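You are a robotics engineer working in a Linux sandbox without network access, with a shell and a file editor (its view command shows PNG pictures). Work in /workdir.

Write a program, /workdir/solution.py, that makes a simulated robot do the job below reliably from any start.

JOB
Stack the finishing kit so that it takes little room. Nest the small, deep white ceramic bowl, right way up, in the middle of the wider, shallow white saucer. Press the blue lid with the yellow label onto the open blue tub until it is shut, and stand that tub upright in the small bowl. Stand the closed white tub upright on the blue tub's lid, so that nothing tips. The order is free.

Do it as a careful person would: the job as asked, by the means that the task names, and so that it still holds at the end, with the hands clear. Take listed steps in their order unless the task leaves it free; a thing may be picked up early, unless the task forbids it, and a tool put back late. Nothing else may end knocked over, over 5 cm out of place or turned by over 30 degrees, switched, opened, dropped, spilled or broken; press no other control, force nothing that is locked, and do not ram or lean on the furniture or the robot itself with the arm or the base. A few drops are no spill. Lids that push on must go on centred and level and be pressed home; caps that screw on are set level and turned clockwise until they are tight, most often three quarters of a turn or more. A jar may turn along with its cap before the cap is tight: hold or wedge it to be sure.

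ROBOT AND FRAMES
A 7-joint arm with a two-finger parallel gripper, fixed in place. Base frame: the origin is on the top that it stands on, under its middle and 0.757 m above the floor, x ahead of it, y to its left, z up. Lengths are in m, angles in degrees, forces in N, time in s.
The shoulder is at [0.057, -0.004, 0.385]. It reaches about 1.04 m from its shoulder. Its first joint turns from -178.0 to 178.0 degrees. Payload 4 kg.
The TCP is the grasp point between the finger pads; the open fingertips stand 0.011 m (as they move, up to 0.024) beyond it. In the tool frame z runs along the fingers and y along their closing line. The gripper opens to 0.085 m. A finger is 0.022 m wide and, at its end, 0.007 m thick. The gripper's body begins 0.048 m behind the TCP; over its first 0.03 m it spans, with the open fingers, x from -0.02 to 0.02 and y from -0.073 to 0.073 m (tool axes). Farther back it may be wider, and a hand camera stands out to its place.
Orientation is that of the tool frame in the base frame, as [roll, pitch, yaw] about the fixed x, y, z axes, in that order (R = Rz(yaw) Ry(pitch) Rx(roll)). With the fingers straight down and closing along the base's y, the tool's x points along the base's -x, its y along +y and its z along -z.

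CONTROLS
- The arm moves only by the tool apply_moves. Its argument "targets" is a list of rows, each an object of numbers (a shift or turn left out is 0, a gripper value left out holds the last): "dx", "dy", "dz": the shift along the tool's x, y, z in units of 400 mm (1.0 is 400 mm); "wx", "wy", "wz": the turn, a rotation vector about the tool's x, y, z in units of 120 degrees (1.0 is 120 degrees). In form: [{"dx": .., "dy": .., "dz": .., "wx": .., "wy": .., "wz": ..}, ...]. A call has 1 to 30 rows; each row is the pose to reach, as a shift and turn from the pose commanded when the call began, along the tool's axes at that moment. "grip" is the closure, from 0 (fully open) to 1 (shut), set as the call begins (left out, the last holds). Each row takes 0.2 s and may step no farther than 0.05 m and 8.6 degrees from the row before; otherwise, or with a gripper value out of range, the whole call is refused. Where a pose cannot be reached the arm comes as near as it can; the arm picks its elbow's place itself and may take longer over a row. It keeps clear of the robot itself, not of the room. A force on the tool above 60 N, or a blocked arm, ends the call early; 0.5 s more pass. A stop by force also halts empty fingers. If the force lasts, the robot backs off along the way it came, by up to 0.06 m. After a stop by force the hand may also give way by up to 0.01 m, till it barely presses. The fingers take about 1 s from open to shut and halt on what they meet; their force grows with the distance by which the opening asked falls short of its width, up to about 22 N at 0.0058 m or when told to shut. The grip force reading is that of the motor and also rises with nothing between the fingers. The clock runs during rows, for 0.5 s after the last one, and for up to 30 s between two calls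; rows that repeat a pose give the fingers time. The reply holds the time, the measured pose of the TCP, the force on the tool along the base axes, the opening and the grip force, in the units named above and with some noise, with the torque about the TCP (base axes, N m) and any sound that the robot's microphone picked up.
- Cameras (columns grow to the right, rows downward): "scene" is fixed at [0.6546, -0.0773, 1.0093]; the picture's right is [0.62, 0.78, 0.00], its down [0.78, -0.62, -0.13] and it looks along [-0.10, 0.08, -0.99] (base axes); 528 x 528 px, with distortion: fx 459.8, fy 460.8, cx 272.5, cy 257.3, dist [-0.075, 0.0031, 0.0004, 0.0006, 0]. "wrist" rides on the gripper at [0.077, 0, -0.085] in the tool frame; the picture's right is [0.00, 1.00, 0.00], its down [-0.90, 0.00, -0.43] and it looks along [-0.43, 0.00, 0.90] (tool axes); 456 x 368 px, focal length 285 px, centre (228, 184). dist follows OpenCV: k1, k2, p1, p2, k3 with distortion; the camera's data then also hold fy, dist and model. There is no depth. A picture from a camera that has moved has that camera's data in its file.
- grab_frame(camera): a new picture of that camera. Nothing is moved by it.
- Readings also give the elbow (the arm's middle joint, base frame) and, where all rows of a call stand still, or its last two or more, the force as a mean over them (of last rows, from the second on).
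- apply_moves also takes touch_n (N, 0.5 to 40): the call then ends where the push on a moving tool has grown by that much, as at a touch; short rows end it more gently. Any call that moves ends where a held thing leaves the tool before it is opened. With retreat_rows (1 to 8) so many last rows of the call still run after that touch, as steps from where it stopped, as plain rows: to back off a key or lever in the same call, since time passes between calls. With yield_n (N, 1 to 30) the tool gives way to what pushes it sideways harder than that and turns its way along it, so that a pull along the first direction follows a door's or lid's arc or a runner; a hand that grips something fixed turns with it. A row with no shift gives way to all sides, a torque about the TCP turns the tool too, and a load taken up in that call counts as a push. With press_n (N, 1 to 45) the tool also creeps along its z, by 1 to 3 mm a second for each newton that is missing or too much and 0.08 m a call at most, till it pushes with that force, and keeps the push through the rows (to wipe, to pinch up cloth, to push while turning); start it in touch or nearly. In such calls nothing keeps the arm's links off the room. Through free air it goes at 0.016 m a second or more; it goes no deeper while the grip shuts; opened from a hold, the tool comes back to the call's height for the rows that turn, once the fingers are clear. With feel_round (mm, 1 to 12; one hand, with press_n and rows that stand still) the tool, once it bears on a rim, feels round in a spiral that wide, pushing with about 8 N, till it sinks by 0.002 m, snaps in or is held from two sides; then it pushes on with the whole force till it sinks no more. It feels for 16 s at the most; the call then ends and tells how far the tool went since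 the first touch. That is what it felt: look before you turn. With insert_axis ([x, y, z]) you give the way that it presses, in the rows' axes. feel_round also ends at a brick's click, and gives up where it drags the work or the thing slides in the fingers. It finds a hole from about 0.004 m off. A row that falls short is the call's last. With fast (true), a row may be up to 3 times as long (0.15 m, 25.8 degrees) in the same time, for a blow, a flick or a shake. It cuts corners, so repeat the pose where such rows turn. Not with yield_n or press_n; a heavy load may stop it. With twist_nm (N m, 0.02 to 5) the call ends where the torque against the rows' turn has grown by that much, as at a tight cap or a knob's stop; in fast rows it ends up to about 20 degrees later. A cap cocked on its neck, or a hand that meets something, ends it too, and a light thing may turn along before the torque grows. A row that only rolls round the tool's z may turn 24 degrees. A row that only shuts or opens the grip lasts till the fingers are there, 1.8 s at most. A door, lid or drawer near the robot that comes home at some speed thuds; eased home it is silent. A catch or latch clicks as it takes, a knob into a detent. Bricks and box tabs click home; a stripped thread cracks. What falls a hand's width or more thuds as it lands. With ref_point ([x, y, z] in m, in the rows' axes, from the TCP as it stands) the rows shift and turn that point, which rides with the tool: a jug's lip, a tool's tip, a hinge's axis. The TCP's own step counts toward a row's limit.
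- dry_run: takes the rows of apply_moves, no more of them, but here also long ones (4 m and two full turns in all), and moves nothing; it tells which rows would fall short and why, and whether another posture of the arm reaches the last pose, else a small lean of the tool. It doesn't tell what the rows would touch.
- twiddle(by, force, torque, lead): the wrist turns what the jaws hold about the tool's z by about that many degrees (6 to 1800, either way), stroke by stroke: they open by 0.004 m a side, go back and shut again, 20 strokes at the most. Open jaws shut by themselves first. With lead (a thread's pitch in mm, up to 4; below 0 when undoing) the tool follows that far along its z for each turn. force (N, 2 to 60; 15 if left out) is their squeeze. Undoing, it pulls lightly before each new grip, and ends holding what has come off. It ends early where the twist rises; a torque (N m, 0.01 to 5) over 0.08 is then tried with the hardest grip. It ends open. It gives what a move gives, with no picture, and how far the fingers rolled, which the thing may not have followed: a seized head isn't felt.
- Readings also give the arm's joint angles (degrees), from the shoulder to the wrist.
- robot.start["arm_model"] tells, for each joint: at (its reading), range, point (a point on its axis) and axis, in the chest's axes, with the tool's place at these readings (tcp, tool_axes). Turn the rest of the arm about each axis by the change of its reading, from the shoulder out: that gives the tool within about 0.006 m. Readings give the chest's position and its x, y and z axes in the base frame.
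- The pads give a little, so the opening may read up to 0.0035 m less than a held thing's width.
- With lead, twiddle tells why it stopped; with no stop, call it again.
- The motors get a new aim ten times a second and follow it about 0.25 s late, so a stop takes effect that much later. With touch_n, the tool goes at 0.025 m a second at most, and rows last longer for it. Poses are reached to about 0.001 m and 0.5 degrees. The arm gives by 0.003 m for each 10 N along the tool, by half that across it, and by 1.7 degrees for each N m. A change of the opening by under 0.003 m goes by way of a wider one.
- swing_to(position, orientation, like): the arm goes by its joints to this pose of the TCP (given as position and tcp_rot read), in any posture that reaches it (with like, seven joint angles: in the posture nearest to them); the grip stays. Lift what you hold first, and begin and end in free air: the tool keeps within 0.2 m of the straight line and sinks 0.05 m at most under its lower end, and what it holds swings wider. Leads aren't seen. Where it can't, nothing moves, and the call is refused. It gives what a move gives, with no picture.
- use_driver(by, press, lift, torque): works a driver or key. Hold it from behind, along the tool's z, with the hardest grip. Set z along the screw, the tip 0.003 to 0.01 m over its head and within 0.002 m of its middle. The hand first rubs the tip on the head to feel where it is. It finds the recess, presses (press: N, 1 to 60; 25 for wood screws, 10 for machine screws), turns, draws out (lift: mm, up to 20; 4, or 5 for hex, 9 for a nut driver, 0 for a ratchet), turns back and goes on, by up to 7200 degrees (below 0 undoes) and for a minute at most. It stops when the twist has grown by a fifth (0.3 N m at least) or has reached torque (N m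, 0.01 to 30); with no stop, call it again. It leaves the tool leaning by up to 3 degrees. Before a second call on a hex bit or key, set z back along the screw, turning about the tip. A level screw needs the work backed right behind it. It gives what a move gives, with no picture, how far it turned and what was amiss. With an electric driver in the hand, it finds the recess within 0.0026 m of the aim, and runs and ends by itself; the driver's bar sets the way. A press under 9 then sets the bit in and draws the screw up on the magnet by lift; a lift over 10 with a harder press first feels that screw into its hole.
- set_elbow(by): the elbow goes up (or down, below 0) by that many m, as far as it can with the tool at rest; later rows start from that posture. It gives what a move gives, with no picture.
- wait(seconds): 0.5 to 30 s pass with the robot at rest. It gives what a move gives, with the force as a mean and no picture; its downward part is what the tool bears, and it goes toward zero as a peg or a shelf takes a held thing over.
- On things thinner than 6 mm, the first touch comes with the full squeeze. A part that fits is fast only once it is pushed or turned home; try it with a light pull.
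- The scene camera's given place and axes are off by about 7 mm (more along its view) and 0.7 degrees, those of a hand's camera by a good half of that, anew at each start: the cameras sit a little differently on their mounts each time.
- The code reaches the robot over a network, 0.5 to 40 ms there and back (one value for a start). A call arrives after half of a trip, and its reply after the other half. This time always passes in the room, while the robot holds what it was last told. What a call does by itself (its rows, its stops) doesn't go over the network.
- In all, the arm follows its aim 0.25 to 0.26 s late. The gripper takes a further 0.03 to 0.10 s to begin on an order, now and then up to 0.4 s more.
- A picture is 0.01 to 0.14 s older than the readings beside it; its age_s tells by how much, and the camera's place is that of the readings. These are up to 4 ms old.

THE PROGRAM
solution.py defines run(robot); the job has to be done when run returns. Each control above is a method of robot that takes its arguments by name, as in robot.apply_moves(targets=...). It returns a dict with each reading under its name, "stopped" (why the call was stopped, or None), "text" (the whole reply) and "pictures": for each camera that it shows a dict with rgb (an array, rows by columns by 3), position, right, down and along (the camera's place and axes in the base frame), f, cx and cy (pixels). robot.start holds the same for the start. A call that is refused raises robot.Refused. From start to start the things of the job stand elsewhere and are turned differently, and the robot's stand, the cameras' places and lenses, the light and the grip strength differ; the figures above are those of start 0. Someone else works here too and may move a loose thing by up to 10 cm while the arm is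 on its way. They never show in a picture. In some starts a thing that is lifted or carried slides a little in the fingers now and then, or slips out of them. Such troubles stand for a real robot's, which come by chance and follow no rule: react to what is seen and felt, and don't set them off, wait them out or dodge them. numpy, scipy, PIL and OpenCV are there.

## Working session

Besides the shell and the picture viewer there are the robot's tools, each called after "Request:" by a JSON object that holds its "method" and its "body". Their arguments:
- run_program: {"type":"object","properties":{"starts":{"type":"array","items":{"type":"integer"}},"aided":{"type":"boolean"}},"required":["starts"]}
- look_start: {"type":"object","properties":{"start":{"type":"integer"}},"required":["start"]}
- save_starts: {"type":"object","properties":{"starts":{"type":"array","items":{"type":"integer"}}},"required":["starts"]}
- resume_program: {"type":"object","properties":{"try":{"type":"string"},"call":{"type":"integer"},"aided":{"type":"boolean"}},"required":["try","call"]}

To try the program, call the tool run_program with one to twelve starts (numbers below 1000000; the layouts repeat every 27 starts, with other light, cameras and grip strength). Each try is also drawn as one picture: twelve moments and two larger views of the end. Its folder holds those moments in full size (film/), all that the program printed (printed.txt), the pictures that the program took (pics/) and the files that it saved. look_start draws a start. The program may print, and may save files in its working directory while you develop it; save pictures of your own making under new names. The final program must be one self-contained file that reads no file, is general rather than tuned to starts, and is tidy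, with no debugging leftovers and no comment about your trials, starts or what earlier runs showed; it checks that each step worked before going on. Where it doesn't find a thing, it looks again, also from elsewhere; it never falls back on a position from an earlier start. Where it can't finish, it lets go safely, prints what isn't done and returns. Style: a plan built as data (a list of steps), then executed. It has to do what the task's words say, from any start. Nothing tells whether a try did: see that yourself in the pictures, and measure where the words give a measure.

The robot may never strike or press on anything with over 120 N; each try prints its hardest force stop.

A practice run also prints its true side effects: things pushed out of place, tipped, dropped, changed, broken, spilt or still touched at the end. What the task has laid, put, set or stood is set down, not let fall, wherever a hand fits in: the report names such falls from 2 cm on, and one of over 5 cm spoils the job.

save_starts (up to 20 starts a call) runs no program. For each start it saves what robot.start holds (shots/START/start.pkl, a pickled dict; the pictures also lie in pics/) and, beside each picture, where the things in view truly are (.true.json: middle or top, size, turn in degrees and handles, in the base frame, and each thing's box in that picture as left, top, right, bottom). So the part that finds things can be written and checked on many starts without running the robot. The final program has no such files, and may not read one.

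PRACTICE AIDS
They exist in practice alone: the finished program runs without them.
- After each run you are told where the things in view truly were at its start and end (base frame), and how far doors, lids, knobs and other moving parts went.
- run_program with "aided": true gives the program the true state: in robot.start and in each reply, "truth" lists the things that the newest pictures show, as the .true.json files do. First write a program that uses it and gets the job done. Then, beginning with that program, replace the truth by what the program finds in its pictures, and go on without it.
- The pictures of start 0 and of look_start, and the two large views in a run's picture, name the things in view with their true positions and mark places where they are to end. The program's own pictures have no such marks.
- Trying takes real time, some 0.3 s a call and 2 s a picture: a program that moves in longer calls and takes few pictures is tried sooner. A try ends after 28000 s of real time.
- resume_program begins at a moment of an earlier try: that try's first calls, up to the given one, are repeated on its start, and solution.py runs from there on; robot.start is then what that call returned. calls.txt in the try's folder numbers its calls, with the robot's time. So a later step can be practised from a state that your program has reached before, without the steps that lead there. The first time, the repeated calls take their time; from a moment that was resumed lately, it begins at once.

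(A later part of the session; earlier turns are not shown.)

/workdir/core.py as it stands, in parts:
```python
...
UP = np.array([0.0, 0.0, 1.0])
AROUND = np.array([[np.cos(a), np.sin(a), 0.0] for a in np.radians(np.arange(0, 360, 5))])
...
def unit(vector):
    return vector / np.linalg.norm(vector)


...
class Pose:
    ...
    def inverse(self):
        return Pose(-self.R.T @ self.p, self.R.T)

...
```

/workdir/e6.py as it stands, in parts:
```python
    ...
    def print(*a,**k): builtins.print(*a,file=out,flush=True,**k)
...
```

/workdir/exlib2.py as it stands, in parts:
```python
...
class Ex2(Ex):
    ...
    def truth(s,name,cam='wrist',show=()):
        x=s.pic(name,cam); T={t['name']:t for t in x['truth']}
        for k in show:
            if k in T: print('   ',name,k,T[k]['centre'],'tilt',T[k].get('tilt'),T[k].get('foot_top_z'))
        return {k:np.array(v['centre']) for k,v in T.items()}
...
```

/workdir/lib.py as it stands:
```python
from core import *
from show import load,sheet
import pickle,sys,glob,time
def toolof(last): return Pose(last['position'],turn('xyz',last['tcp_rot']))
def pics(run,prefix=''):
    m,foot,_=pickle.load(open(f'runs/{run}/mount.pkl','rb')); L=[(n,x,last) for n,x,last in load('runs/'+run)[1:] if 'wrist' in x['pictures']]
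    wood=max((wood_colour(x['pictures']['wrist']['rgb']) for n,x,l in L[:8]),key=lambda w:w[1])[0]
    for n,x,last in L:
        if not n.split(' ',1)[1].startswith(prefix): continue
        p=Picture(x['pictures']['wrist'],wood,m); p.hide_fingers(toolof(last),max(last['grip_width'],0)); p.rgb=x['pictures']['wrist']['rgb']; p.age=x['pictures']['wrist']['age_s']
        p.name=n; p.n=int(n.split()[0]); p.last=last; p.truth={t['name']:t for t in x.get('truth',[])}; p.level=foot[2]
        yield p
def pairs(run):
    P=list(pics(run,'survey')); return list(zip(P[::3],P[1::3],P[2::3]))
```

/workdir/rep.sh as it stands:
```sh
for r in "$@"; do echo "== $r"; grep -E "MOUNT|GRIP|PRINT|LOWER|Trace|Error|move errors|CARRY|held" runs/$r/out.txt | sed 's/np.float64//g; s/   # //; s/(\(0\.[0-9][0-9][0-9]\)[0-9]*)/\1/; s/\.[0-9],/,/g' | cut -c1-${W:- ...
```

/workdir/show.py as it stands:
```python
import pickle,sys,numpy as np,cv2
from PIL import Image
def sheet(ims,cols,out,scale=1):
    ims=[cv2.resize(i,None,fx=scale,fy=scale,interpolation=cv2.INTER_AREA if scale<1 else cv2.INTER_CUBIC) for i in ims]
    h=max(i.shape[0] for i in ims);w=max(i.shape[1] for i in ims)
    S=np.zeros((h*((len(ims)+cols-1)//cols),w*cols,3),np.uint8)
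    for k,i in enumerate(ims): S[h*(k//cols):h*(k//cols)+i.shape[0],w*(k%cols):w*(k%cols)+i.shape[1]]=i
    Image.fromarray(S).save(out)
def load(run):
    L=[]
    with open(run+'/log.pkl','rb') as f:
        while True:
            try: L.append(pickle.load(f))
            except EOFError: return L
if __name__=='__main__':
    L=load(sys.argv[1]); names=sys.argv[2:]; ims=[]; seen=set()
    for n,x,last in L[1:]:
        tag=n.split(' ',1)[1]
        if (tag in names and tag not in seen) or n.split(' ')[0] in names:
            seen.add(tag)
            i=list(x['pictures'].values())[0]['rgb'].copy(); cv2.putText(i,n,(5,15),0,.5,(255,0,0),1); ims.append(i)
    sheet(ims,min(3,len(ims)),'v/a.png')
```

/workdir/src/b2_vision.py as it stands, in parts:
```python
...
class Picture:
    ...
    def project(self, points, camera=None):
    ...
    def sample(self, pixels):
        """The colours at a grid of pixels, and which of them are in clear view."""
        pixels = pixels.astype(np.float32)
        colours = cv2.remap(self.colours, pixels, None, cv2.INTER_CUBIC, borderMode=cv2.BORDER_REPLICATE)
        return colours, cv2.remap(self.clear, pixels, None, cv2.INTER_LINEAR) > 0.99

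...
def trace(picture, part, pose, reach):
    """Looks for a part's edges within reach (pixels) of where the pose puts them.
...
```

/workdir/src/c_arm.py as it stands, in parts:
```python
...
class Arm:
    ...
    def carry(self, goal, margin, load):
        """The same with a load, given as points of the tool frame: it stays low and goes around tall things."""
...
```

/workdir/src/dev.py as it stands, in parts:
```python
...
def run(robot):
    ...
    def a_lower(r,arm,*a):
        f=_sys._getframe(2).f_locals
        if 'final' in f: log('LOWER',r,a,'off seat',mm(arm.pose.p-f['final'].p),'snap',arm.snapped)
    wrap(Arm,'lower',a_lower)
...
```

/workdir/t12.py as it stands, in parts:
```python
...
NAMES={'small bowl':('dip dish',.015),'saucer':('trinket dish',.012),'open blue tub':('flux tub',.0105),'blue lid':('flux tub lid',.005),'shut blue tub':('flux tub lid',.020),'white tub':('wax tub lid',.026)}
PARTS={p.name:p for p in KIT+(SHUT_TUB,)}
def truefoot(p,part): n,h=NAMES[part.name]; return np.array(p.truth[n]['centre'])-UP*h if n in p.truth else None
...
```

View /workdir/v/a.png

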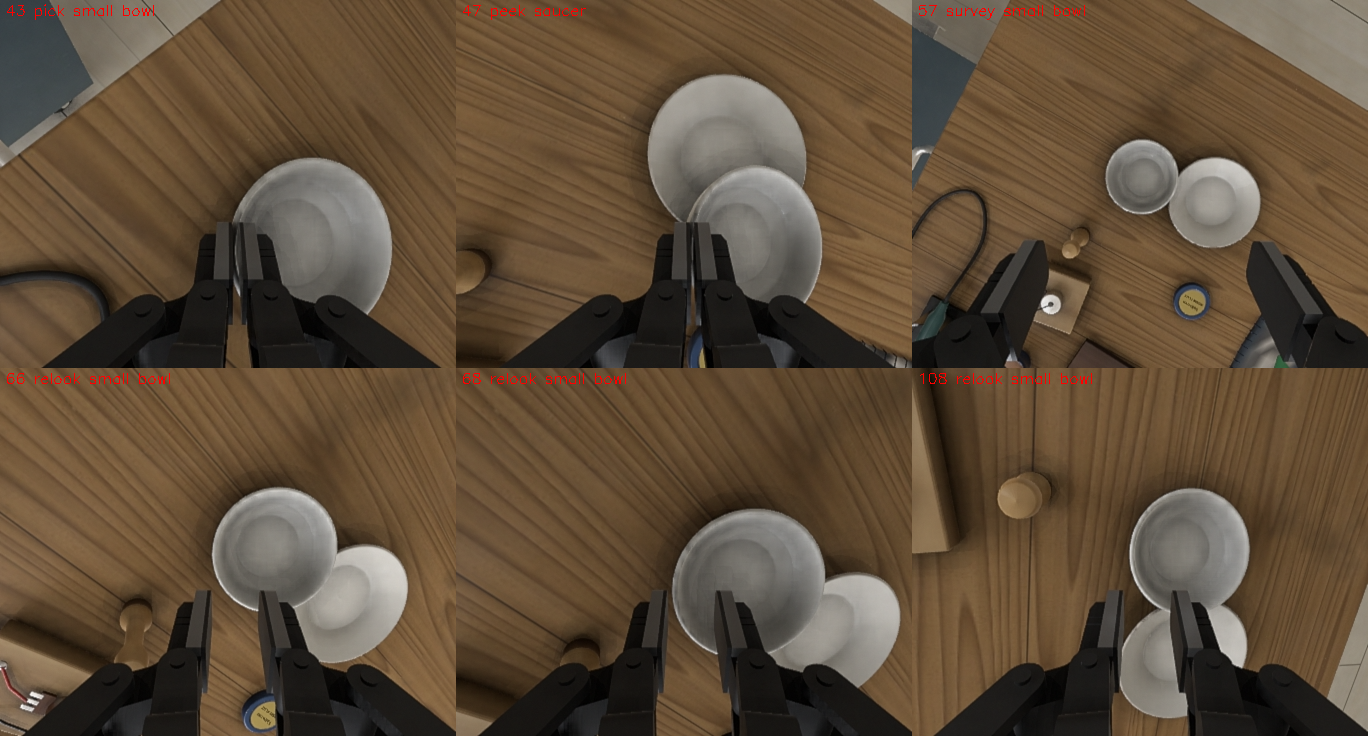

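```bash
cd /workdir && for r in runs/013_* runs/012_* runs/011_*; do grep -hE "peek (small|blue lid|shut blue tub \[.*tilt [0-9.]* err.*XX|white)|held|LOWER" $r/out.txt | grep -E "held|LOWER" | sed 's/np.float64//g; s/   # //; s/((\(0\.[0-9][0-9][0-9]\)[0-9]*)/\1/; s/turned//; s/off seat//; s/snap.*//' | awk -v r=${r#runs/} '/held/{printf "%s%s %s", (n++?"\n":""), r, $0; next} {printf " | %s", $0} END{print ""}' | sed 's/[0-9]* LOWER//g; s/, 2)//; s/  */ /g' | cut -c1-150 ; done
```

```text
013_start108 47 held [-2.7, 0.2, 3.6] [-0.2 1. -0. ] err [-1.6, 1.2, -2.3] tt 1 | True 0.035 [1.2, -0.0, -2.5] 
013_start108 83 held [-1.8, -1.0, 0.0] [ 0.4 -0.7 -0. ] err [-0.8, 1.3, -0.4] tt 0 | True 0.020 [-0.2, -0.1, -0.7] | True (0.027, 18, 0.001) [3.7, 1.5
013_start108 120 held [-1.1, 0.1, 0.4] [0.4 0.2 0. ] err [-1.6, 1.9, -1.2] tt 0 | True 0.051 [0.4, -0.8, -0.5] 
013_start108 156 held [-0.0, -0.1, 0.2] [-0. 0.1 0. ] err [-0.7, 2.0, -0.5] tt 0 | True 0.027 [0.6, 0.5, -0.3] 
013_start111 48 held [-2.0, -0.1, 3.6] [-0.6 0.7 -0. ] err [-0.6, 0.5, -3.2] tt 1 | True 0.034 [0.5, -0.7, -3.1] 
013_start111 83 held [-0.6, 0.0, 0.5] [0.1 0.1 0. ] err [0.3, 0.6, -0.8] tt 0 | True 0.020 [-1.0, -0.1, -0.3] | True (0.027, 18, 0.001) [4.0, 0.4, -1.
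013_start111 121 held [-1.0, -0.8, 0.6] [0.4 0.3 0. ] err [0.8, 0.9, -0.6] tt 0 | True 0.048 [1.9, -1.1, -0.8] 
013_start111 157 held [-2.2, 0.0, 2.0] [-0.4 1. 0. ] err [-0.4, 1.7, -1.7] tt 0 | True 0.027 [0.0, -0.3, -1.9] 
013_start111 181 held [0.1, 0.1, 0.5] [0.1 0.3 0. ] err [0.2, 0.5, -0.7] tt 0 | True 0.023 [1.0, 0.3, -0.3] 
013_start111 205 held [-1.7, -0.1, 1.3] [0.1 1.1 0. ] err [-0.6, 1.5, -1.9] tt 0 | True 0.022 [-0.5, 0.5, -1.1] 
013_start112 45 PRINT Trying again: a move ended early (stopped in row 13: the held thing left the tool; the commanded pose is now the measured one).
013_start112 100 held [-2.5, -0.7, 5.6] [-0. -1.5 -0. ] err [3.0, 3.2, -2.4] tt 3 | True 0.039 [0.6, -1.2, -2.9] 
013_start112 127 held [0.3, -3.1, 7.7] [ 0.7 -1.5 -0. ] err [1.6, 3.3, 2.1] tt 2 | True 0.040 [0.1, 1.1, 1.5] 
013_start112 162 held [-0.1, -0.3, 0.7] [0. 0. 0.] err [1.5, 0.9, -0.6] tt 0 | True 0.024 [0.1, 0.0, -0.5] | True (0.027, 18, 0.001) [2.8, 0.8, -1.6] 
013_start112 199 held [-1.5, -0.9, 1.4] [ 0.3 0.7 -0. ] err [0.2, 1.3, -1.4] tt 0 | True 0.039 [0.2, -0.1, -1.1] 
013_start112 235 held [-1.0, -0.2, 1.3] [0.1 1.1 0. ] err [0.2, 0.4, -1.8] tt 0 | True 0.026 [0.4, 0.3, -0.8] 
013_start113 45 PRINT Trying again: a move ended early (stopped in row 12: the held thing left the tool; the commanded pose is now the measured one).
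013_start113 79 held [-1.4, 0.6, 2.8] [-0.3 0.5 0. ] err [-1.1, -0.5, -2.5] tt 1 | True 0.037 [-0.8, -0.9, -1.1] 
013_start113 114 held [-0.3, -0.4, 0.1] [ 0.1 -0.1 0. ] err [-0.4, 1.4, 0.4] tt 0 | True 0.021 [0.7, 0.1, 0.0] | True (0.027, 18, 0.001) [2.2, 1.0, -1
013_start113 151 held [-1.1, 0.4, 0.2] [-0. 0.1 -0. ] err [-1.1, 1.4, -0.2] tt 0 | True 0.041 [0.5, -1.0, -0.1] 
013_start113 187 held [-0.3, 0.3, -0.2] [0.1 0.1 0. ] err [-0.4, 1.2, -0.2] tt 0 | True 0.029 [0.6, -0.1, 0.1] 
013_start114 48 held [-0.1, 0.3, -0.5] [-0.2 0.6 0. ] err [0.4, -0.9, 0.6] tt 1 | True 0.039 [0.4, -0.0, 0.5] 
013_start114 83 held [-0.6, 0.0, 0.6] [-0. 0.1 -0. ] err [-0.0, -0.9, 0.3] tt 0 | True 0.019 [-0.0, -0.2, -0.5] | True (0.027, 18, 0.001) [1.8, 0.2, -
013_start114 120 held [-0.6, 0.2, 0.4] [-0. 0.5 -0. ] err [-0.1, -0.8, -0.6] tt 0 | True 0.043 [0.6, 0.2, -0.5] 
013_start114 156 held [-0.5, 0.4, -0.0] [-0.1 0.2 0. ] err [-0.7, -0.6, -0.2] tt 0 | True 0.028 [0.5, -0.1, -0.2] 
013_start116 67 held [-2.5, -2.7, 3.7] [ 0.2 0.4 -0. ] err [-2.1, 4.6, -4.3] tt 1 | False 0.036 [-1.0, -0.9, -3.6] 
013_start116 72 held [-2.6, -2.9, 3.6] [ 0.3 0.6 -0. ] err [-1.2, 3.9, -3.8] tt 1 | True 0.039 [-0.1, 0.5, -3.7] 
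013_start116 108 held [0.9, 0.4, -0.1] [-0.3 0.5 0. ] err [0.3, 0.7, -0.2] tt 0 | True 0.021 [1.3, 0.3, 4.6] 
013_start116 113 held [0.9, 0.3, -0.0] [-0.5 0.6 0. ] err [0.3, 1.5, 0.4] tt 1 | True 0.020 [0.3, 1.2, 0.6] | True (0.027, 18, 0.001) [1.6, 2.2, -0.9]
013_start116 150 held [-2.1, -0.0, 1.2] [ 0.3 0.6 -0. ] err [-1.1, 0.5, -1.4] tt 0 | True 0.039 [0.9, -0.9, -1.1] 
013_start116 186 held [1.3, -0.9, 0.4] [ 0.1 -0. 0. ] err [-0.4, 0.6, -0.3] tt 0 | True 0.028 [0.0, 0.2, 0.0] 
013_start117 69 held [-1.0, -0.0, 0.2] [-0.1 -0.5 0. ] err [-1.8, -0.1, -0.7] tt 0 | True 0.044 [0.4, 0.1, -0.6] 
013_start117 104 held [-0.3, -0.3, 0.4] [ 0.1 -0.3 0. ] err [-1.0, -0.3, -0.3] tt 0 | True 0.023 [1.0, -0.5, 3.3] 
013_start117 109 held [-0.3, -0.3, 0.4] [ 0.2 -0.3 0. ] err [-1.0, 0.3, -0.4] tt 1 | True 0.023 [0.6, 0.0, -0.3] | True (0.027, 18, 0.001) [5.8, 0.8, 
013_start117 145 held [-0.1, 0.2, 0.4] [ 0. -0. 0.] err [-1.1, 0.2, -1.0] tt 0 | True 0.039 [0.1, -0.4, -0.3] 
013_start117 181 held [62.3, 0.1, -5.7] [-0.4 0.2 0. ] err [60.2, -8.5, 5.2] tt 0
013_start117 217 held [0.1, 0.2, -0.2] [0.1 0.3 0. ] err [-1.0, -0.4, -0.3] tt 0 | True 0.026 [0.6, 0.0, 0.1] 
013_start118 47 held [-0.6, 0.5, 0.0] [-0.7 0. 0. ] err [0.1, -1.1, -0.4] tt 1 | True 0.044 [0.9, 0.0, -0.1] 
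013_start118 83 held [0.0, 0.1, 0.6] [ 0. 0.2 -0. ] err [0.4, -1.4, -0.2] tt 0
013_start118 117 held [-0.0, -0.2, 0.4] [ 0.2 0.1 -0. ] err [0.9, -1.3, -0.2] tt 0 | True 0.020 [0.2, -0.3, -0.1] | True (0.027, 18, 0.001) [3.1, 0.6,
013_start118 154 held [0.1, -0.5, 0.5] [0.6 0. 0. ] err [0.1, -1.2, -0.8] tt 0 | True 0.047 [0.6, 0.3, -0.3] 
013_start119 47 held [-4.4, -0.2, 3.5] [ 0.7 -1.1 0. ] err [-1.7, 0.5, -0.2] tt 2 | True 0.037 [0.8, 0.0, -0.3] 
013_start119 82 held [0.4, -0.8, 0.3] [-0.2 0. -0. ] err [-1.3, 0.2, -0.7] tt 0 | True 0.024 [0.4, -0.2, -0.3] | True (0.027, 18, 0.001) [0.6, 0.1, -1
013_start119 119 held [-0.1, 0.3, -0.0] [ 0. 0.1 -0. ] err [-1.0, 0.1, -0.7] tt 0 | True 0.045 [-0.3, 0.4, -0.4] 
013_start119 155 held [-0.5, -0.8, -0.4] [ 0.2 0.3 -0. ] err [-1.3, -0.1, 0.0] tt 0 | True 0.026 [-0.1, -0.5, 0.4] 
013_start121 47 held [-1.6, -0.8, 1.4] [-2.8 0.1 0. ] err [-1.2, 1.2, -0.9] tt 1 | True 0.040 [-0.4, 0.4, -0.2] 
013_start121 83 held [-0.3, 0.8, 0.8] [ 0.4 0.2 -0. ] err [-0.9, 0.1, -0.5] tt 0 | True 0.025 [0.8, -0.6, 3.6] 
013_start121 88 held [-0.5, 0.5, 1.3] [ 0.5 0.4 -0. ] err [-1.7, -0.1, -0.6] tt 0 | True 0.024 [-0.3, -0.0, -0.7] | True (0.027, 18, 0.001) [2.8, 1.4,
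013_start121 124 held [-1.2, 0.4, 1.4] [0.1 0.5 0. ] err [-2.2, 0.2, -1.7] tt 0 | True 0.040 [-0.1, 0.0, -1.4] 
013_start121 160 held [-0.2, -0.2, -0.2] [-0. 0.2 0. ] err [-1.0, 0.3, -0.3] tt 0 | True 0.033 [-0.1, 0.1, 0.3] 
013_start122 47 held [0.3, 1.4, 0.3] [-0.6 -0.5 -0. ] err [-0.3, -0.5, -0.1] tt 2 | True 0.044 [-0.2, 0.2, 0.3] 
013_start122 83 held [-0.1, -0.1, 1.4] [ 0.1 -0.8 0. ] err [0.5, -0.2, -0.4] tt 0 | True 0.019 [0.5, -0.1, -0.8] | True (0.027, 18, 0.001) [5.8, 1.3, 
013_start122 120 held [-0.5, -0.4, 0.7] [-0.1 0.2 -0. ] err [0.4, -0.1, -1.1] tt 0 | True 0.043 [0.7, 0.3, -0.7] 
013_start122 156 held [-0.2, -0.1, 0.1] [-0. 0.2 0. ] err [0.2, -0.8, -0.4] tt 0 | True 0.029 [-0.1, 0.2, -0.2] 
013_start123 252 held [-1.5, -1.7, -2.1] [-1. 1.3 -0. ] err [2.3, 1.4, 2.5] tt 6 | True 0.053 [0.9, -0.1, 3.7] 
013_start123 287 held [-0.6, 0.2, 0.4] [-0.1 -0.7 0. ] err [0.2, -0.7, -0.1] tt 1 | True 0.019 [-0.2, 0.2, 0.3] | True (0.027, 18, 0.001) [1.4, -0.5, 
013_start123 324 held [-0.9, -0.4, 1.6] [ 0.2 0.5 -0. ] err [-1.3, -0.2, -2.3] tt 0 | True 0.037 [0.6, -0.3, -1.5] 
013_start123 360 held [0.6, 0.1, 0.4] [-0. 0. 0.] err [0.5, -1.0, 0.1] tt 0 | True 0.026 [0.4, 0.6, -0.0] 
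012_start18 47 held [-1.4, -0.1, 1.9] [-0.1 -1. -0. ] err [-0.5, -0.3, -0.2] tt 1 | True 0.040 [-1.1, 1.9, -0.8] 
012_start18 85 held [0.1, -0.0, 0.4] [ 0.1 -0.2 0. ] err [0.8, -1.1, 0.2] tt 0 | True 0.019 [-0.1, 0.2, -0.2] | True (0.027, 18, 0.001) [1.6, 3.9, -1.
012_start18 121 held [-1.5, -0.0, 2.1] [ 0.1 1.2 -0. ] err [0.3, -2.0, -2.7] tt 0 | True 0.039 [0.7, 0.2, -2.5] 
012_start18 156 PRINT Trying again: a move ended early (stopped in row 12: the held thing left the tool; the commanded pose is now the measured one).
012_start18 190 held [-1.4, -0.4, 0.9] [-0. 1.2 0. ] err [0.4, -1.3, -1.9] tt 0 | True 0.026 [-0.1, 0.6, -0.8] 
012_start7 73 held [-3.5, 3.2, 3.5] [-2.1 -1.1 0. ] err [-0.4, -1.8, -1.4] tt 4 | True 0.032 [0.2, -2.1, -1.5] 
012_start7 108 held [-0.2, -0.3, -0.0] [-0.3 0.2 -0. ] err [-0.5, -1.4, 0.0] tt 0 | True 0.026 [-0.5, -0.4, -0.1] | True (0.027, 18, 0.001) [0.7, 1.5,
012_start7 144 PRINT Trying again: a move ended early (stopped in row 14: the held thing left the tool; the commanded pose is now the measured one).
012_start7 178 held [-0.4, 0.7, 0.8] [-0.4 -0.6 -0. ] err [0.0, -1.6, -0.3] tt 0 | True 0.040 [1.0, -0.2, 0.3] 
012_start7 214 held [-0.2, -0.4, -0.2] [0.1 0. 0. ] err [0.1, -0.8, -0.3] tt 0 | True 0.031 [0.8, -0.8, 0.2] 
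011_start12 40 held [-0.2, 0.4, 0.8] [ 0.6 0. -0. ] err [-0.2, -2.5, -1.6] tt 1 | True 0.043 [-0.8, -0.2, -0.9] 
011_start12 69 held [-0.2, 0.2, 0.1] [0.2 0.2 0. ] err [-1.4, 0.3, -0.4] tt 0 | True 0.020 [0.9, -1.3, 4.2] 
011_start12 74 held [0.0, 0.1, 0.3] [0.3 0.4 0. ] err [-1.1, 0.4, -0.1] tt 0 | True 0.020 [1.0, -0.8, 4.3] 
011_start12 79 held [-0.1, 0.1, 0.6] [0.3 0.4 0. ] err [-1.4, -0.1, -0.9] tt 0 | True 0.020 [0.8, -0.5, -0.5] | True (0.027, 18, 0.001) [4.3, 0.8, -1.
011_start12 110 held [-0.2, 0.4, 0.3] [ 0.1 -0.3 -0. ] err [-1.6, -0.2, -0.4] tt 0 | True 0.041 [1.3, -0.2, -0.3] 
011_start12 140 held [-0.1, 0.1, -0.2] [0.1 0.3 0. ] err [-1.8, -0.3, 0.2] tt 0 | True 0.024 [-0.3, -1.2, 0.1] 
011_start18 54 PRINT Trying again: a move ended early (stopped in row 8: the held thing left the tool; the commanded pose is now the measured one).
011_start18 91 PRINT Trying again: a move ended early (stopped in row 9: the held thing left the tool; the commanded pose is now the measured one).
011_start18 130 held [0.2, -5.5, -0.4] [-0.2 -1.2 -0. ] err [-4.1, -0.5, 3.3] tt 4
011_start18 171 held [-0.9, -2.8, 0.1] [ 0.6 -1. -0. ] err [1.1, -0.5, -0.9] tt 2
011_start18 212 held [-1.5, -2.3, 2.3] [ 2.7 0.4 -0. ] err [3.1, -0.6, -0.8] tt 2
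011_start18 340 held [-1.3, -1.7, 2.0] [ 1.7 0.2 -0. ] err [3.7, -0.8, -1.9] tt 3
011_start18 381 PRINT Trying again: a move ended early (stopped in row 13: the held thing left the tool; the commanded pose is now the measured one).
011_start2 40 PRINT Trying again: a move ended early (stopped in row 9: the held thing left the tool; the commanded pose is now the measured one).
011_start2 68 held [-1.1, -2.0, 0.2] [ 0.9 -1.9 -0. ] err [-0.7, 1.3, -0.3] tt 2 | True 0.036 [0.1, 0.4, 0.3] 
011_start2 98 held [-0.4, -0.8, 0.8] [ 0.5 0.6 -0. ] err [0.0, 0.9, -0.2] tt 0 | True 0.020 [-0.2, -0.3, -0.1] | True (0.027, 18, 0.001) [0.6, 0.8, -1
011_start2 127 PRINT Trying again: a move ended early (stopped in row 5: the held thing left the tool; the commanded pose is now the measured one).
011_start2 151 held [-0.8, 0.1, -0.2] [-0.1 -0.3 0. ] err [0.3, 1.3, 0.4] tt 0 | True 0.044 [0.9, 0.7, -0.0] 
011_start2 207 held [-0.4, -0.3, 0.5] [ 0. -0.1 -0. ] err [0.2, 0.7, 0.2] tt 0 | True 0.026 [0.4, 0.4, -0.5] 
```

```bash
cd /workdir && cat t12.py | head -30; cat t2.py; cat t4.py | head -40
```

```text
from lib import *
NAMES={'small bowl':('dip dish',.015),'saucer':('trinket dish',.012),'open blue tub':('flux tub',.0105),'blue lid':('flux tub lid',.005),'shut blue tub':('flux tub lid',.020),'white tub':('wax tub lid',.026)}
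PARTS={p.name:p for p in KIT+(SHUT_TUB,)}
def truefoot(p,part): n,h=NAMES[part.name]; return np.array(p.truth[n]['centre'])-UP*h if n in p.truth else None
if __name__=='__main__':
 for run in sys.argv[1:]:
  for a,b in pairs(run)[:16]:
    part=PARTS[a.name.split(' ',2)[2]]; T=truefoot(b,part)
    X=stereo_points(a,b,a.level); z=X[:,2]-a.level; h,e=np.histogram(z,np.arange(-.0305,.03,.001))
    print(a.name,'mode %.0f'%(e[h.argmax()]*1000+.5),'tall',(z>.09).sum(),*[((measure([a,b],part,Pose(T),play=.004,lean=1.5,blur=bl).pose.p-T)*1000).round(1) for bl in (0,.3)])
from core import *; from data import *; import time
K={'bowl':BOWL,'saucer':SAUCER,'tub':OPEN_TUB,'lid':LID,'wax':WHITE_TUB}
R={k:[] for k in K}; t=time.time()
for s,d,T in scenes():
    c=d['pictures']['scene']; w,sh=wood_colour(c['rgb']); p=Picture(c,w)
    if sh<.15: print('wood',s,w,sh)
    for k,part in K.items():
        C=candidates(p,part,0); ok=[i for i,(sc,f) in enumerate(C) if apart(f,T[k])<.04]
        bad=[sc for sc,f in C if apart(f,T[k])>=.04]
        R[k].append((C[ok[0]][0] if ok else 0,max(bad+[0]),apart(C[ok[0]][1],T[k]) if ok else 0))
        if not ok or ok[0]: print(s,k,ok,[(round(a,2),f[:2].round(2).tolist()) for a,f in C])
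for k,v in R.items(): v=np.array(v); print(k,'true',np.percentile(v[:,0],[0,10,50]).round(2),'false',np.percentile(v[:,1],[50,90,100]).round(2),'err',v[:,2].max().round(3))
print(time.time()-t)
from t3 import *
def zoom(c,p,part,pose,size=300,marks=True,spots=None):
    mid=p.project(pose.p+UP*part.height*.6); r=np.abs(p.project(pose.carry(part.radius*AROUND+UP*part.height))-mid).max()*1.25
    s=size/(2*r); M=np.float32([[s,0,size/2-s*mid[0]],[0,s,size/2-s*mid[1]]])
    im=cv2.warpAffine(c['rgb'],M,(size,size),flags=cv2.INTER_CUBIC)
    if marks:
        for e in part.edges:
            pts,_=outline(e,pose.inverse().carry(p.camera.p))
            for q in p.project(pose.carry(pts))[::2]: cv2.circle(im,tuple(np.round(M@[q[0],q[1],1]).astype(int)),1,(255,0,0),-1)
    return im
if __name__=='__main__':
    ims=[]
    for run in ('007_start3','007_start15'):
        for r,n,c,T,last in wrists(run,('cal 0','open lid','view tub','view wax','view saucer')):
            k=n.split()[2]; k='lid' if k not in K else k
            p=mkpic(c,last,wood_colour(c['rgb'])[0]); C=candidates(p,K[k],T[k][2]); s=measure([p],K[k],Pose(C[0][1]))
            ims.append(zoom(c,p,K[k],s.pose,300))
    sheet(ims,5,'v/a.png')
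```

```bash
cd /workdir && cat > t17.py <<'E'
from t12 import *
import os
for run in sorted(os.listdir('runs')):
    if run<'010' or not os.path.exists(f'runs/{run}/mount.pkl'): continue
    first=None
    for p in pics(run,'p'):
        if p.name.split()[1]=='pick':
            part=PARTS[p.name.split(' ',2)[2]]; first=p
        elif first:
            n=NAMES[part.name][0]
            if n not in p.truth or n not in first.truth: continue
            a,b=toolof(first.last),toolof(p.last)
            was=(b@a.inverse()).carry(np.array(first.truth[n]['centre'])); d=np.array(p.truth[n]['centre'])-was
            fw=unit(np.cross(b.R[:,1],UP)); d=np.array([d@fw,d@np.cross(UP,fw),d[2]])*1000
            if np.linalg.norm(d)>1.7 or p.truth[n]['tilt']>2: print(run,p.n,part.name,d.round(1),'tilt',first.truth[n]['tilt'],p.truth[n]['tilt'],'w',first.last['grip_width'],p.last['grip_width'],'lean %.0f'%np.degrees(np.arccos(-b.R[2,2])))
print(p.truth[n])
E
python3 t17.py
```

```text
011_start18 130 small bowl [-3.7  0.5 -5.3] tilt 2 4 w 0.0049 0.0028 lean 64
011_start18 171 small bowl [ 0.1 -0.5 -1.6] tilt 2 2 w 0.0047 0.0045 lean 61
011_start18 212 small bowl [-0.4 -1.6 -3.2] tilt 1 2 w 0.0054 0.0047 lean 64
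011_start18 340 small bowl [-0.8 -0.5 -1.6] tilt 3 3 w 0.0051 0.0051 lean 64
011_start2 181 white tub [ 0.2 -0.2 -7.9] tilt 0 2 w 0.048 0.048 lean 21
012_start18 47 small bowl [-1.9 -0.4 -2. ] tilt 1 1 w 0.0051 0.0045 lean 67
012_start7 73 small bowl [ 1.9 -0.1 -5.2] tilt 1 4 w 0.0048 0.0038 lean 30
013_start108 47 small bowl [ 0.5  0.4 -1.7] tilt 0 1 w 0.0053 0.0047 lean 15
013_start112 100 small bowl [-2.5 -0.4 -3.4] tilt 2 3 w 0.0053 0.0042 lean 58
013_start112 127 small bowl [ -0.    1.  -10.3] tilt 0 2 w 0.005 0.0045 lean 13
013_start119 47 small bowl [ 1.5  1.  -4.9] tilt 0 2 w 0.0045 0.0028 lean 35
013_start123 47 small bowl [  2.    0.3 -14.9] tilt 0 8 w 0.0039 0.0028 lean 33
013_start123 252 small bowl [ 0.2 -1.  -5.2] tilt 9 6 w 0.0044 0.0042 lean 18
{'name': 'wax tub lid', 'centre': [0.709, -0.291, 0.087], 'size': [0.048, 0.048, 0.01], 'yaw': 0.0, 'tilt': 0, 'foot_top_z': [0.083, 0.092]}
```

```bash
cd /workdir && sed 's/np.float64//g; s/   # //' runs/013_start111/out.txt | cut -c1-200 | grep -E "^(1[2-9][0-9]|2[0-9][0-9]) " | grep -vE "relook|CARRY"; echo; sed 's/np.float64//g; s/   # //' runs/013_start117/out.txt | cut -c1-250 | grep -E "^(18[0-9]) "; sed 's/np.float64//g; s/   # //' runs/013_start112/out.txt | cut -c1-250 | grep -E "^(1[0-3][0-9]) "| grep -vE "relook|CARRY"
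```

```text
121 peek shut blue tub [495.9, -89.1, 60.5] tilt 0.1 err [0.9, 0.9, -0.5] tt 0 [(0.95, 0.9), (0.95, 0.9), (0.92, 0.91)]
121 peek small bowl [548.8, -101.3, 8.1] tilt 0.0 err [0.8, 0.7, 0.1] tt 0 [(0.95, 0.88)]
121 held [-1.0, -0.8, 0.6] turned [0.4 0.3 0. ] err [0.8, 0.9, -0.6] tt 0
123 LOWER True ((0.048885161366850616), 2) off seat [1.9, -1.1, -0.8] snap True
132 locate shut blue tub [551.6, -101.7, 18.2] tilt 2.5 err [1.5, 0.4, 2.2] tt 0 [(0.99, 1.0)]
132 glance small bowl [548.7, -101.0, 8.1] tilt 0.0 err [0.7, 1.0, 0.1] tt 0 [(1.0, 1.0)]
132 DONE? stand the blue tub in the bowl True
138 locate white tub [431.2, 0.7, 1.5] tilt 0.2 err [1.3, 0.7, 1.5] tt 0 [(1.0, 1.0)]
138 DONE? stand the white tub on the blue tub False
144 locate shut blue tub [551.5, -101.6, 17.7] tilt 2.7 err [1.3, 0.4, 1.7] tt 0 [(1.0, 1.0), (0.97, 1.0)]
144 glance small bowl [548.6, -101.1, 8.1] tilt 0.0 err [0.6, 0.9, 0.1] tt 0 [(1.0, 1.0)]
144 DONE? stand the blue tub in the bowl True
144 GRIP white tub lean 3 swing -10 [[0.14, -9.91], [0.0, -11.69]]
157 peek white tub [497.8, -91.3, 62.9] tilt 1.1 err [-0.7, 1.7, -2.1] tt 0 [(0.82, 0.76), (0.82, 0.76), (0.6, 0.76), (0.61, 0.78), (0.27, 0.78), (0.33, 0.81), (0.6, 0.76), (0.28, 1.0)]
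157 peek shut blue tub [551.2, -102.8, 16.1] tilt 0.0 err [1.2, 0.2, 0.1] tt 0 [(0.98, 1.0)]
157 held [-2.2, 0.0, 2.0] turned [-0.4  1.   0. ] err [-0.4, 1.7, -1.7] tt 0
159 LOWER True ((0.02704926357572843), 2) off seat [0.0, -0.3, -1.9] snap True
168 locate white tub [553.1, -103.7, 40.0] tilt 0.5 err [1.0, 0.5, -1.0] tt 0 [(1.0, 1.0)]
168 glance small bowl [548.8, -101.0, 8.1] tilt 0.0 err [0.8, 1.0, 0.1] tt 0 [(0.99, 1.0)]
168 DONE? stand the white tub on the blue tub False
168 GRIP white tub lean 0 swing 0 [[0.0, -11.88], [0.0, -11.83]]
181 peek white tub [500.2, -92.4, 60.4] tilt 0.6 err [0.4, 0.4, -0.6] tt 0 [(0.61, 0.75), (0.61, 0.75), (0.61, 0.75), (0.61, 0.78), (0.29, 0.78), (0.26, 0.79), (0.6, 0.74), (0.29, 1.0)]
181 peek shut blue tub [551.2, -102.6, 16.1] tilt 0.0 err [1.2, 0.4, 0.1] tt 0 [(0.93, 1.0)]
181 held [0.1, 0.1, 0.5] turned [0.1 0.3 0. ] err [0.2, 0.5, -0.7] tt 0
183 LOWER True ((0.023890696619278454), 2) off seat [1.0, 0.3, -0.3] snap True
192 locate white tub [552.9, -102.1, 40.8] tilt 0.3 err [0.8, 1.0, -0.2] tt 0 [(1.0, 1.0)]
192 glance small bowl [548.8, -101.1, 8.1] tilt 0.0 err [0.8, 0.9, 0.1] tt 0 [(1.0, 1.0)]
192 DONE? stand the white tub on the blue tub False
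192 GRIP white tub lean 0 swing 0 [[0.0, -11.71], [0.0, -11.81]]
205 peek white tub [498.9, -92.2, 60.1] tilt 1.6 err [-0.5, 1.5, -1.9] tt 0 [(0.6, 0.74), (0.6, 0.74), (0.57, 0.75), (0.62, 0.78), (0.29, 0.76), (0.25, 0.83), (0.57, 0.75), (0.31, 1.0)]
205 peek shut blue tub [551.4, -102.5, 16.1] tilt 0.0 err [1.4, 0.5, 0.1] tt 0 [(0.92, 1.0)]
205 held [-1.7, -0.1, 1.3] turned [0.1 1.1 0. ] err [-0.6, 1.5, -1.9] tt 0
207 LOWER True ((0.02293276148616104), 2) off seat [-0.5, 0.5, -1.1] snap True
216 locate white tub [552.6, -102.8, 41.0] tilt 0.1 err [1.6, 0.2, 0.0] tt 0 [(1.0, 1.0)]
216 glance small bowl [548.9, -101.2, 8.1] tilt 0.0 err [0.9, 0.8, 0.1] tt 0 [(0.99, 1.0)]
216 DONE? stand the white tub on the blue tub True
216 move errors mean [0.2, 0.1, 0.0, 0.2] std [0.9, 0.7, 0.8, 0.1] cpu 49 clock 366.0

180 CARRY z [65.0, 58.2, 56.4, 77.9, 98.2, 103.6] bend 59.0
181 peek white tub [699.9, -89.6, 75.1] tilt 0.5 err [60.1, -8.6, 5.1] tt 0 [(0.85, 0.75), (0.85, 0.75), (0.65, 0.75), (0.67, 0.75), (0.3, 0.79), (0.34, 0.81), (0.65, 0.75), (0.83, 0.99)]
181 peek shut blue tub NONE [(0.0, 0.0)]
181 held [62.3, 0.1, -5.7] turned [-0.4  0.2  0. ] err [60.2, -8.5, 5.2] tt 0
181 PRINT Trying again: the shut blue tub is no longer where it was.
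182 CARRY z [103.7, 91.0, 86.1, 62.0, 51.0, 51.4, 53.4, 59.3] bend -83.4
100 peek small bowl [640.9, -85.1, 42.6] tilt 0.8 err [3.7, 3.8, -3.4] tt 3 [(0.81, 0.67), (0.88, 0.67), (0.74, 0.64), (0.98, 0.61)]
100 peek saucer [687.7, -94.2, 0.0] tilt 0.0 err [0.7, 0.8, 0.0] tt 0 [(0.91, 0.44)]
100 held [-2.5, -0.7, 5.6] turned [-0.  -1.5 -0. ] err [3.0, 3.2, -2.4] tt 3
102 LOWER True ((0.039727873011579276), 2) off seat [0.6, -1.2, -2.9] snap False
114 locate small bowl [687.7, -98.2, 8.2] tilt 0.5 err [1.6, 0.9, 0.2] tt 0 [(0.99, 1.0)]
114 glance saucer [688.3, -94.1, 0.0] tilt 0.0 err [1.3, 0.9, 0.0] tt 0 [(0.82, 1.0)]
114 DONE? nest the small bowl in the saucer False
114 GRIP small bowl lean 0 swing 0 [[0.0, -8.89], [0.0, -8.51]]
127 peek small bowl [636.8, -85.5, 44.8] tilt 2.1 err [1.4, 3.2, 1.8] tt 2 [(0.84, 0.61), (0.89, 0.62), (0.2, 0.64), (0.56, 0.62), (0.77, 0.65), (0.71, 0.68), (0.52, 0.64)]
127 peek saucer [687.8, -93.8, 0.0] tilt 0.0 err [0.8, 1.2, 0.0] tt 0 [(0.97, 0.51)]
127 held [0.3, -3.1, 7.7] turned [ 0.7 -1.5 -0. ] err [1.6, 3.3, 2.1] tt 2
129 LOWER True ((0.040766750850823485), 2) off seat [0.1, 1.1, 1.5] snap False
138 locate small bowl [687.8, -96.9, 7.3] tilt 0.6 err [1.7, 1.3, -0.7] tt 0 [(1.0, 1.0)]
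138 glance saucer [688.3, -94.0, 0.0] tilt 0.0 err [1.3, 1.0, 0.0] tt 0 [(0.82, 1.0)]
138 DONE? nest the small bowl in the saucer True
```

```bash
cd /workdir && cat data.py | head -30; cat > t18.py <<'E'
from t12 import *
from data import scenes
import os
ZONE={'saucer':(.045,.051,.020),'small bowl':(.033,.040,.024),'white tub':(0,.02,.031),'open blue tub':(0,.014,.015),'blue lid':(0,.014,.0095),'shut blue tub':(0,.014,.0245)}
def face(p,part,foot):
    a,b,h=ZONE[part.name]; pts=np.array([r*AROUND+h*UP+foot for r in np.linspace(a,b,6)[1:]])
    c,ok=p.sample(p.project(pts)); return c[ok].mean(0) if ok.mean()>.8 else None
R={}
for run in sorted(os.listdir('runs')):
    if run<'010' or not os.path.exists(f'runs/{run}/mount.pkl'): continue
    row={}
    for p in list(pics(run,'survey'))[::3]:
        part=PARTS[p.name.split(' ',2)[2]]; T=truefoot(p,part)
        if T is None: continue
        f=face(p,part,T)
        if f is not None: row.setdefault(part.name,[]).append(f)
    print(run[4:].ljust(9),*[f"{k[:6]} {np.min(v,0)[1]:.2f}/{np.max(v,0)[1]:.2f},{np.mean(v,0)[2]:.2f} L{np.mean(v,0)[0]:.1f} |" for k,v in sorted(row.items()) if k!='shut blue tub'])
E
python3 t18.py
```

```text
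import pickle,json,glob,numpy as np
from show import load
NAMES={'bowl':'dip dish','saucer':'trinket dish','tub':'flux tub','lid':'flux tub lid','wax':'wax tub lid'}
HALF={'bowl':.015,'saucer':.012,'tub':.0105,'lid':.005,'wax':.026}
def feet(things):
    return {k:np.array(t['centre'])-[0,0,HALF[k]] for t in things for k,v in NAMES.items() if t['name']==v}
def layouts():
    L={}
    for s in range(40):
        for c in ('scene','wrist'): L.setdefault(s%27,{}).update(feet(json.load(open(f'shots/{s}/pics/000_{c}.true.json'))['things']))
    for l,T in L.items():
        if 'wax' not in T:
            T['wax']={15:np.array([.551,-.58,-.003]),18:np.array([.304,.304,0])}.get(l,np.array([.8,.08,-.003]) if T['lid'][2]<-.002 else T['lid']-[.29,.17,0])
    return L
def scenes():
    L=layouts()
    for d in sorted(glob.glob('shots/*'),key=lambda x:int(x[6:])):
        s=int(d[6:]); yield s,pickle.load(open(d+'/start.pkl','rb')),L[s%27]
def wrists(pattern,prefix):
    for run in sorted(glob.glob('runs/'+pattern)):
        for n,x,last in load(run)[1:]:
            tag=n.split(' ',1)[1]
            if 'wrist' in x['pictures'] and tag.startswith(prefix): yield run[5:],n,x['pictures']['wrist'],feet(x.get('truth',[])),last
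start0    blue l -0.04/-0.02,0.12 L0.2 | small  0.60/0.61,0.24 L0.5 | white  0.47/0.47,0.20 L0.6 |
start1    blue l -0.03/-0.01,0.12 L0.3 | open b -0.31/-0.28,-0.12 L-0.3 | small  0.59/0.59,0.24 L0.5 | white  0.45/0.45,0.19 L0.6 |
start12   blue l -0.03/0.01,0.12 L0.3 | small  0.60/0.61,0.24 L0.3 | white  0.48/0.49,0.20 L0.6 |
start18   blue l -0.03/-0.03,0.12 L0.0 | saucer 0.61/0.61,0.24 L0.6 | small  0.60/0.61,0.24 L0.3 |
start2    blue l -0.02/-0.01,0.12 L0.3 | small  0.59/0.59,0.24 L0.4 | white  0.46/0.46,0.19 L0.6 |
start18   blue l -0.02/0.01,0.13 L0.2 | open b -0.39/-0.39,-0.13 L-0.3 | saucer 0.61/0.61,0.24 L0.6 | small  0.62/0.62,0.24 L0.5 | white  0.49/0.49,0.20 L0.6 |
start7    blue l -0.10/-0.05,0.10 L0.3 | open b -0.29/-0.29,-0.12 L-0.2 | saucer 0.60/0.60,0.23 L0.8 | small  0.61/0.61,0.24 L0.5 | white  0.42/0.44,0.19 L0.6 |
start108  blue l -0.06/-0.02,0.11 L0.3 | open b -0.39/-0.39,-0.14 L-0.0 | saucer 0.55/0.55,0.22 L0.7 | small  0.56/0.56,0.23 L0.4 | white  0.44/0.44,0.19 L0.6 |
start111  blue l -0.01/0.00,0.11 L0.3 | open b -0.37/-0.37,-0.14 L-0.2 | saucer 0.59/0.59,0.22 L0.6 | small  0.58/0.58,0.23 L0.4 | white  0.45/0.47,0.19 L0.5 |
start112  blue l -0.14/-0.08,0.11 L0.3 | open b -0.43/-0.43,-0.14 L-0.2 | saucer 0.55/0.58,0.23 L0.7 | small  0.56/0.57,0.23 L0.4 | white  0.43/0.43,0.19 L0.6 |
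start113  blue l 0.02/0.03,0.14 L0.3 | open b -0.30/-0.30,-0.11 L-0.1 | saucer 0.61/0.61,0.25 L0.7 | small  0.63/0.63,0.26 L0.5 | white  0.50/0.50,0.21 L0.7 |
start114  blue l -0.01/-0.01,0.13 L0.4 | open b -0.36/-0.36,-0.13 L-0.2 | saucer 0.60/0.60,0.24 L0.8 | small  0.61/0.61,0.25 L0.6 | white  0.47/0.48,0.20 L0.8 |
start116  blue l -0.03/-0.02,0.12 L0.3 | open b -0.25/-0.25,-0.11 L-0.2 | saucer 0.60/0.60,0.24 L0.7 | small  0.60/0.60,0.24 L0.4 | white  0.46/0.47,0.20 L0.6 |
start117  blue l -0.15/-0.09,0.10 L0.2 | open b -0.42/-0.42,-0.15 L-0.3 | saucer 0.58/0.58,0.22 L0.6 | small  0.57/0.58,0.22 L0.5 | white  0.43/0.47,0.19 L0.6 |
start118  blue l 0.06/0.14,0.23 L0.2 | open b -0.40/-0.38,-0.14 L-0.2 | saucer 0.70/0.70,0.30 L0.5 | small  0.57/0.64,0.26 L0.3 | white  0.64/0.72,0.33 L0.5 |
start119  blue l -0.08/-0.07,0.11 L0.2 | open b -0.42/-0.42,-0.15 L-0.1 | saucer 0.55/0.55,0.22 L0.7 | small  0.56/0.56,0.23 L0.4 | white  0.41/0.42,0.18 L0.5 |
start121  blue l -0.03/-0.01,0.12 L0.3 | open b -0.35/-0.35,-0.13 L-0.3 | saucer 0.58/0.58,0.23 L0.8 | small  0.59/0.59,0.24 L0.5 | white  0.46/0.46,0.19 L0.6 |
start122  blue l -0.01/-0.00,0.11 L0.3 | open b -0.37/-0.37,-0.14 L-0.1 | saucer 0.56/0.56,0.22 L0.7 | small  0.58/0.58,0.23 L0.4 | white  0.45/0.45,0.19 L0.6 |
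start123  blue l -0.03/-0.01,0.12 L0.3 | open b -0.27/-0.27,-0.12 L-0.2 | saucer 0.57/0.58,0.23 L0.7 | small  0.59/0.59,0.24 L0.4 | white  0.46/0.46,0.20 L0.7 |
```

```bash
cd /workdir && cat > t19.py <<'E'
import re,glob,numpy as np
A=[]
for f in sorted(glob.glob('runs/01[1-3]*/trace.txt')):
    L=open(f).read().replace('np.float64','').split('\n')
    for i,l in enumerate(L):
        m=re.search(r'LOWER \w+ \(\(.*\), 2\) off seat \[(.*)\]',l)
        if m:
            off=np.array(eval(m[1])); P=[np.array(eval(re.search(r't[\d.]+ (\[.*?\])',L[i-k])[1]))*1000 for k in (1,2)]
            A.append(np.r_[off[:2],(P[1]-(P[0]-off))[:2]])
A=np.array(A); print(len(A),A.mean(0).round(2),A.std(0).round(2)); print(np.corrcoef(A.T).round(2))
E
python3 t19.py; grep -E "^(7[0-9]|8[0-3]) " runs/013_start118/trace.txt | cut -c1-100;  python3 - <<'E'
from lib import *
for p in pics('013_start118',''):
    if 60<p.n<84: print(p.name,p.truth.get('flux tub',{}).get('centre'))
E
```

```text
72 [ 0.3  -0.1   0.19 -0.19] [0.59 0.61 0.66 0.57]
[[ 1.   -0.19  0.33 -0.11]
 [-0.19  1.   -0.06  0.16]
 [ 0.33 -0.06  1.    0.07]
 [-0.11  0.16  0.07  1.  ]]
70 pic wrist survey open blue tub
71 apply t132.9 [0.6707, 0.1982, 0.2041] F [-0.6, 0.4, 1.0] w 0.0585 {'grip': 0.32} q [-4, 50, -39, 
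72 apply t135.0 [0.6685, 0.1679, 0.0889] F [-0.2, 0.0, 0.4] w 0.0585  q [-3, 68, -42, 65, 45, 58, -6
73 pic wrist relook blue lid
74 apply t137.6 [0.6704, 0.1683, 0.0446] F [-0.2, -0.2, -0.2] w 0.0585  q [-2, 72, -40, 65, 47, 55, 
75 pic wrist relook blue lid
76 apply t140.4 [0.671, 0.1687, 0.0241] F [0.5, -0.1, -0.4] w 0.0585 {'touch_n': 3} q [-2, 74, -40, 
77 pic wrist relook blue lid
78 apply t142.5 [0.671, 0.1687, 0.0242] F [1.2, 0.2, 0.0] w 0.0477 {'grip': 1.0} q [-2, 74, -40, 64,
79 pic wrist pick blue lid
80 apply t144.6 [0.6712, 0.1688, 0.0361] F [0.5, -0.5, 0.2] w 0.0477  q [-2, 73, -40, 64, 48, 54, -6
81 apply t146.3 [0.6709, 0.1685, 0.0538] F [0.4, 0.1, 0.0] w 0.0477  q [-2, 71, -41, 65, 47, 56, -6]
82 apply t148.4 [0.6449, 0.2116, 0.0616] F [0.4, -0.2, -0.4] w 0.0477  q [2, 68, -37, 68, 44, 53, -2
83 pic wrist peek open blue tub
62 survey blue lid [0.693, 0.23, 0.011]
64 survey blue lid [0.693, 0.23, 0.011]
66 survey open blue tub [0.693, 0.23, 0.011]
68 survey open blue tub [0.693, 0.23, 0.011]
70 survey open blue tub [0.693, 0.23, 0.011]
73 relook blue lid [0.693, 0.23, 0.011]
75 relook blue lid [0.757, 0.167, 0.011]
77 relook blue lid [0.757, 0.167, 0.011]
79 pick blue lid [0.757, 0.167, 0.011]
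83 peek open blue tub [0.757, 0.167, 0.011]
```

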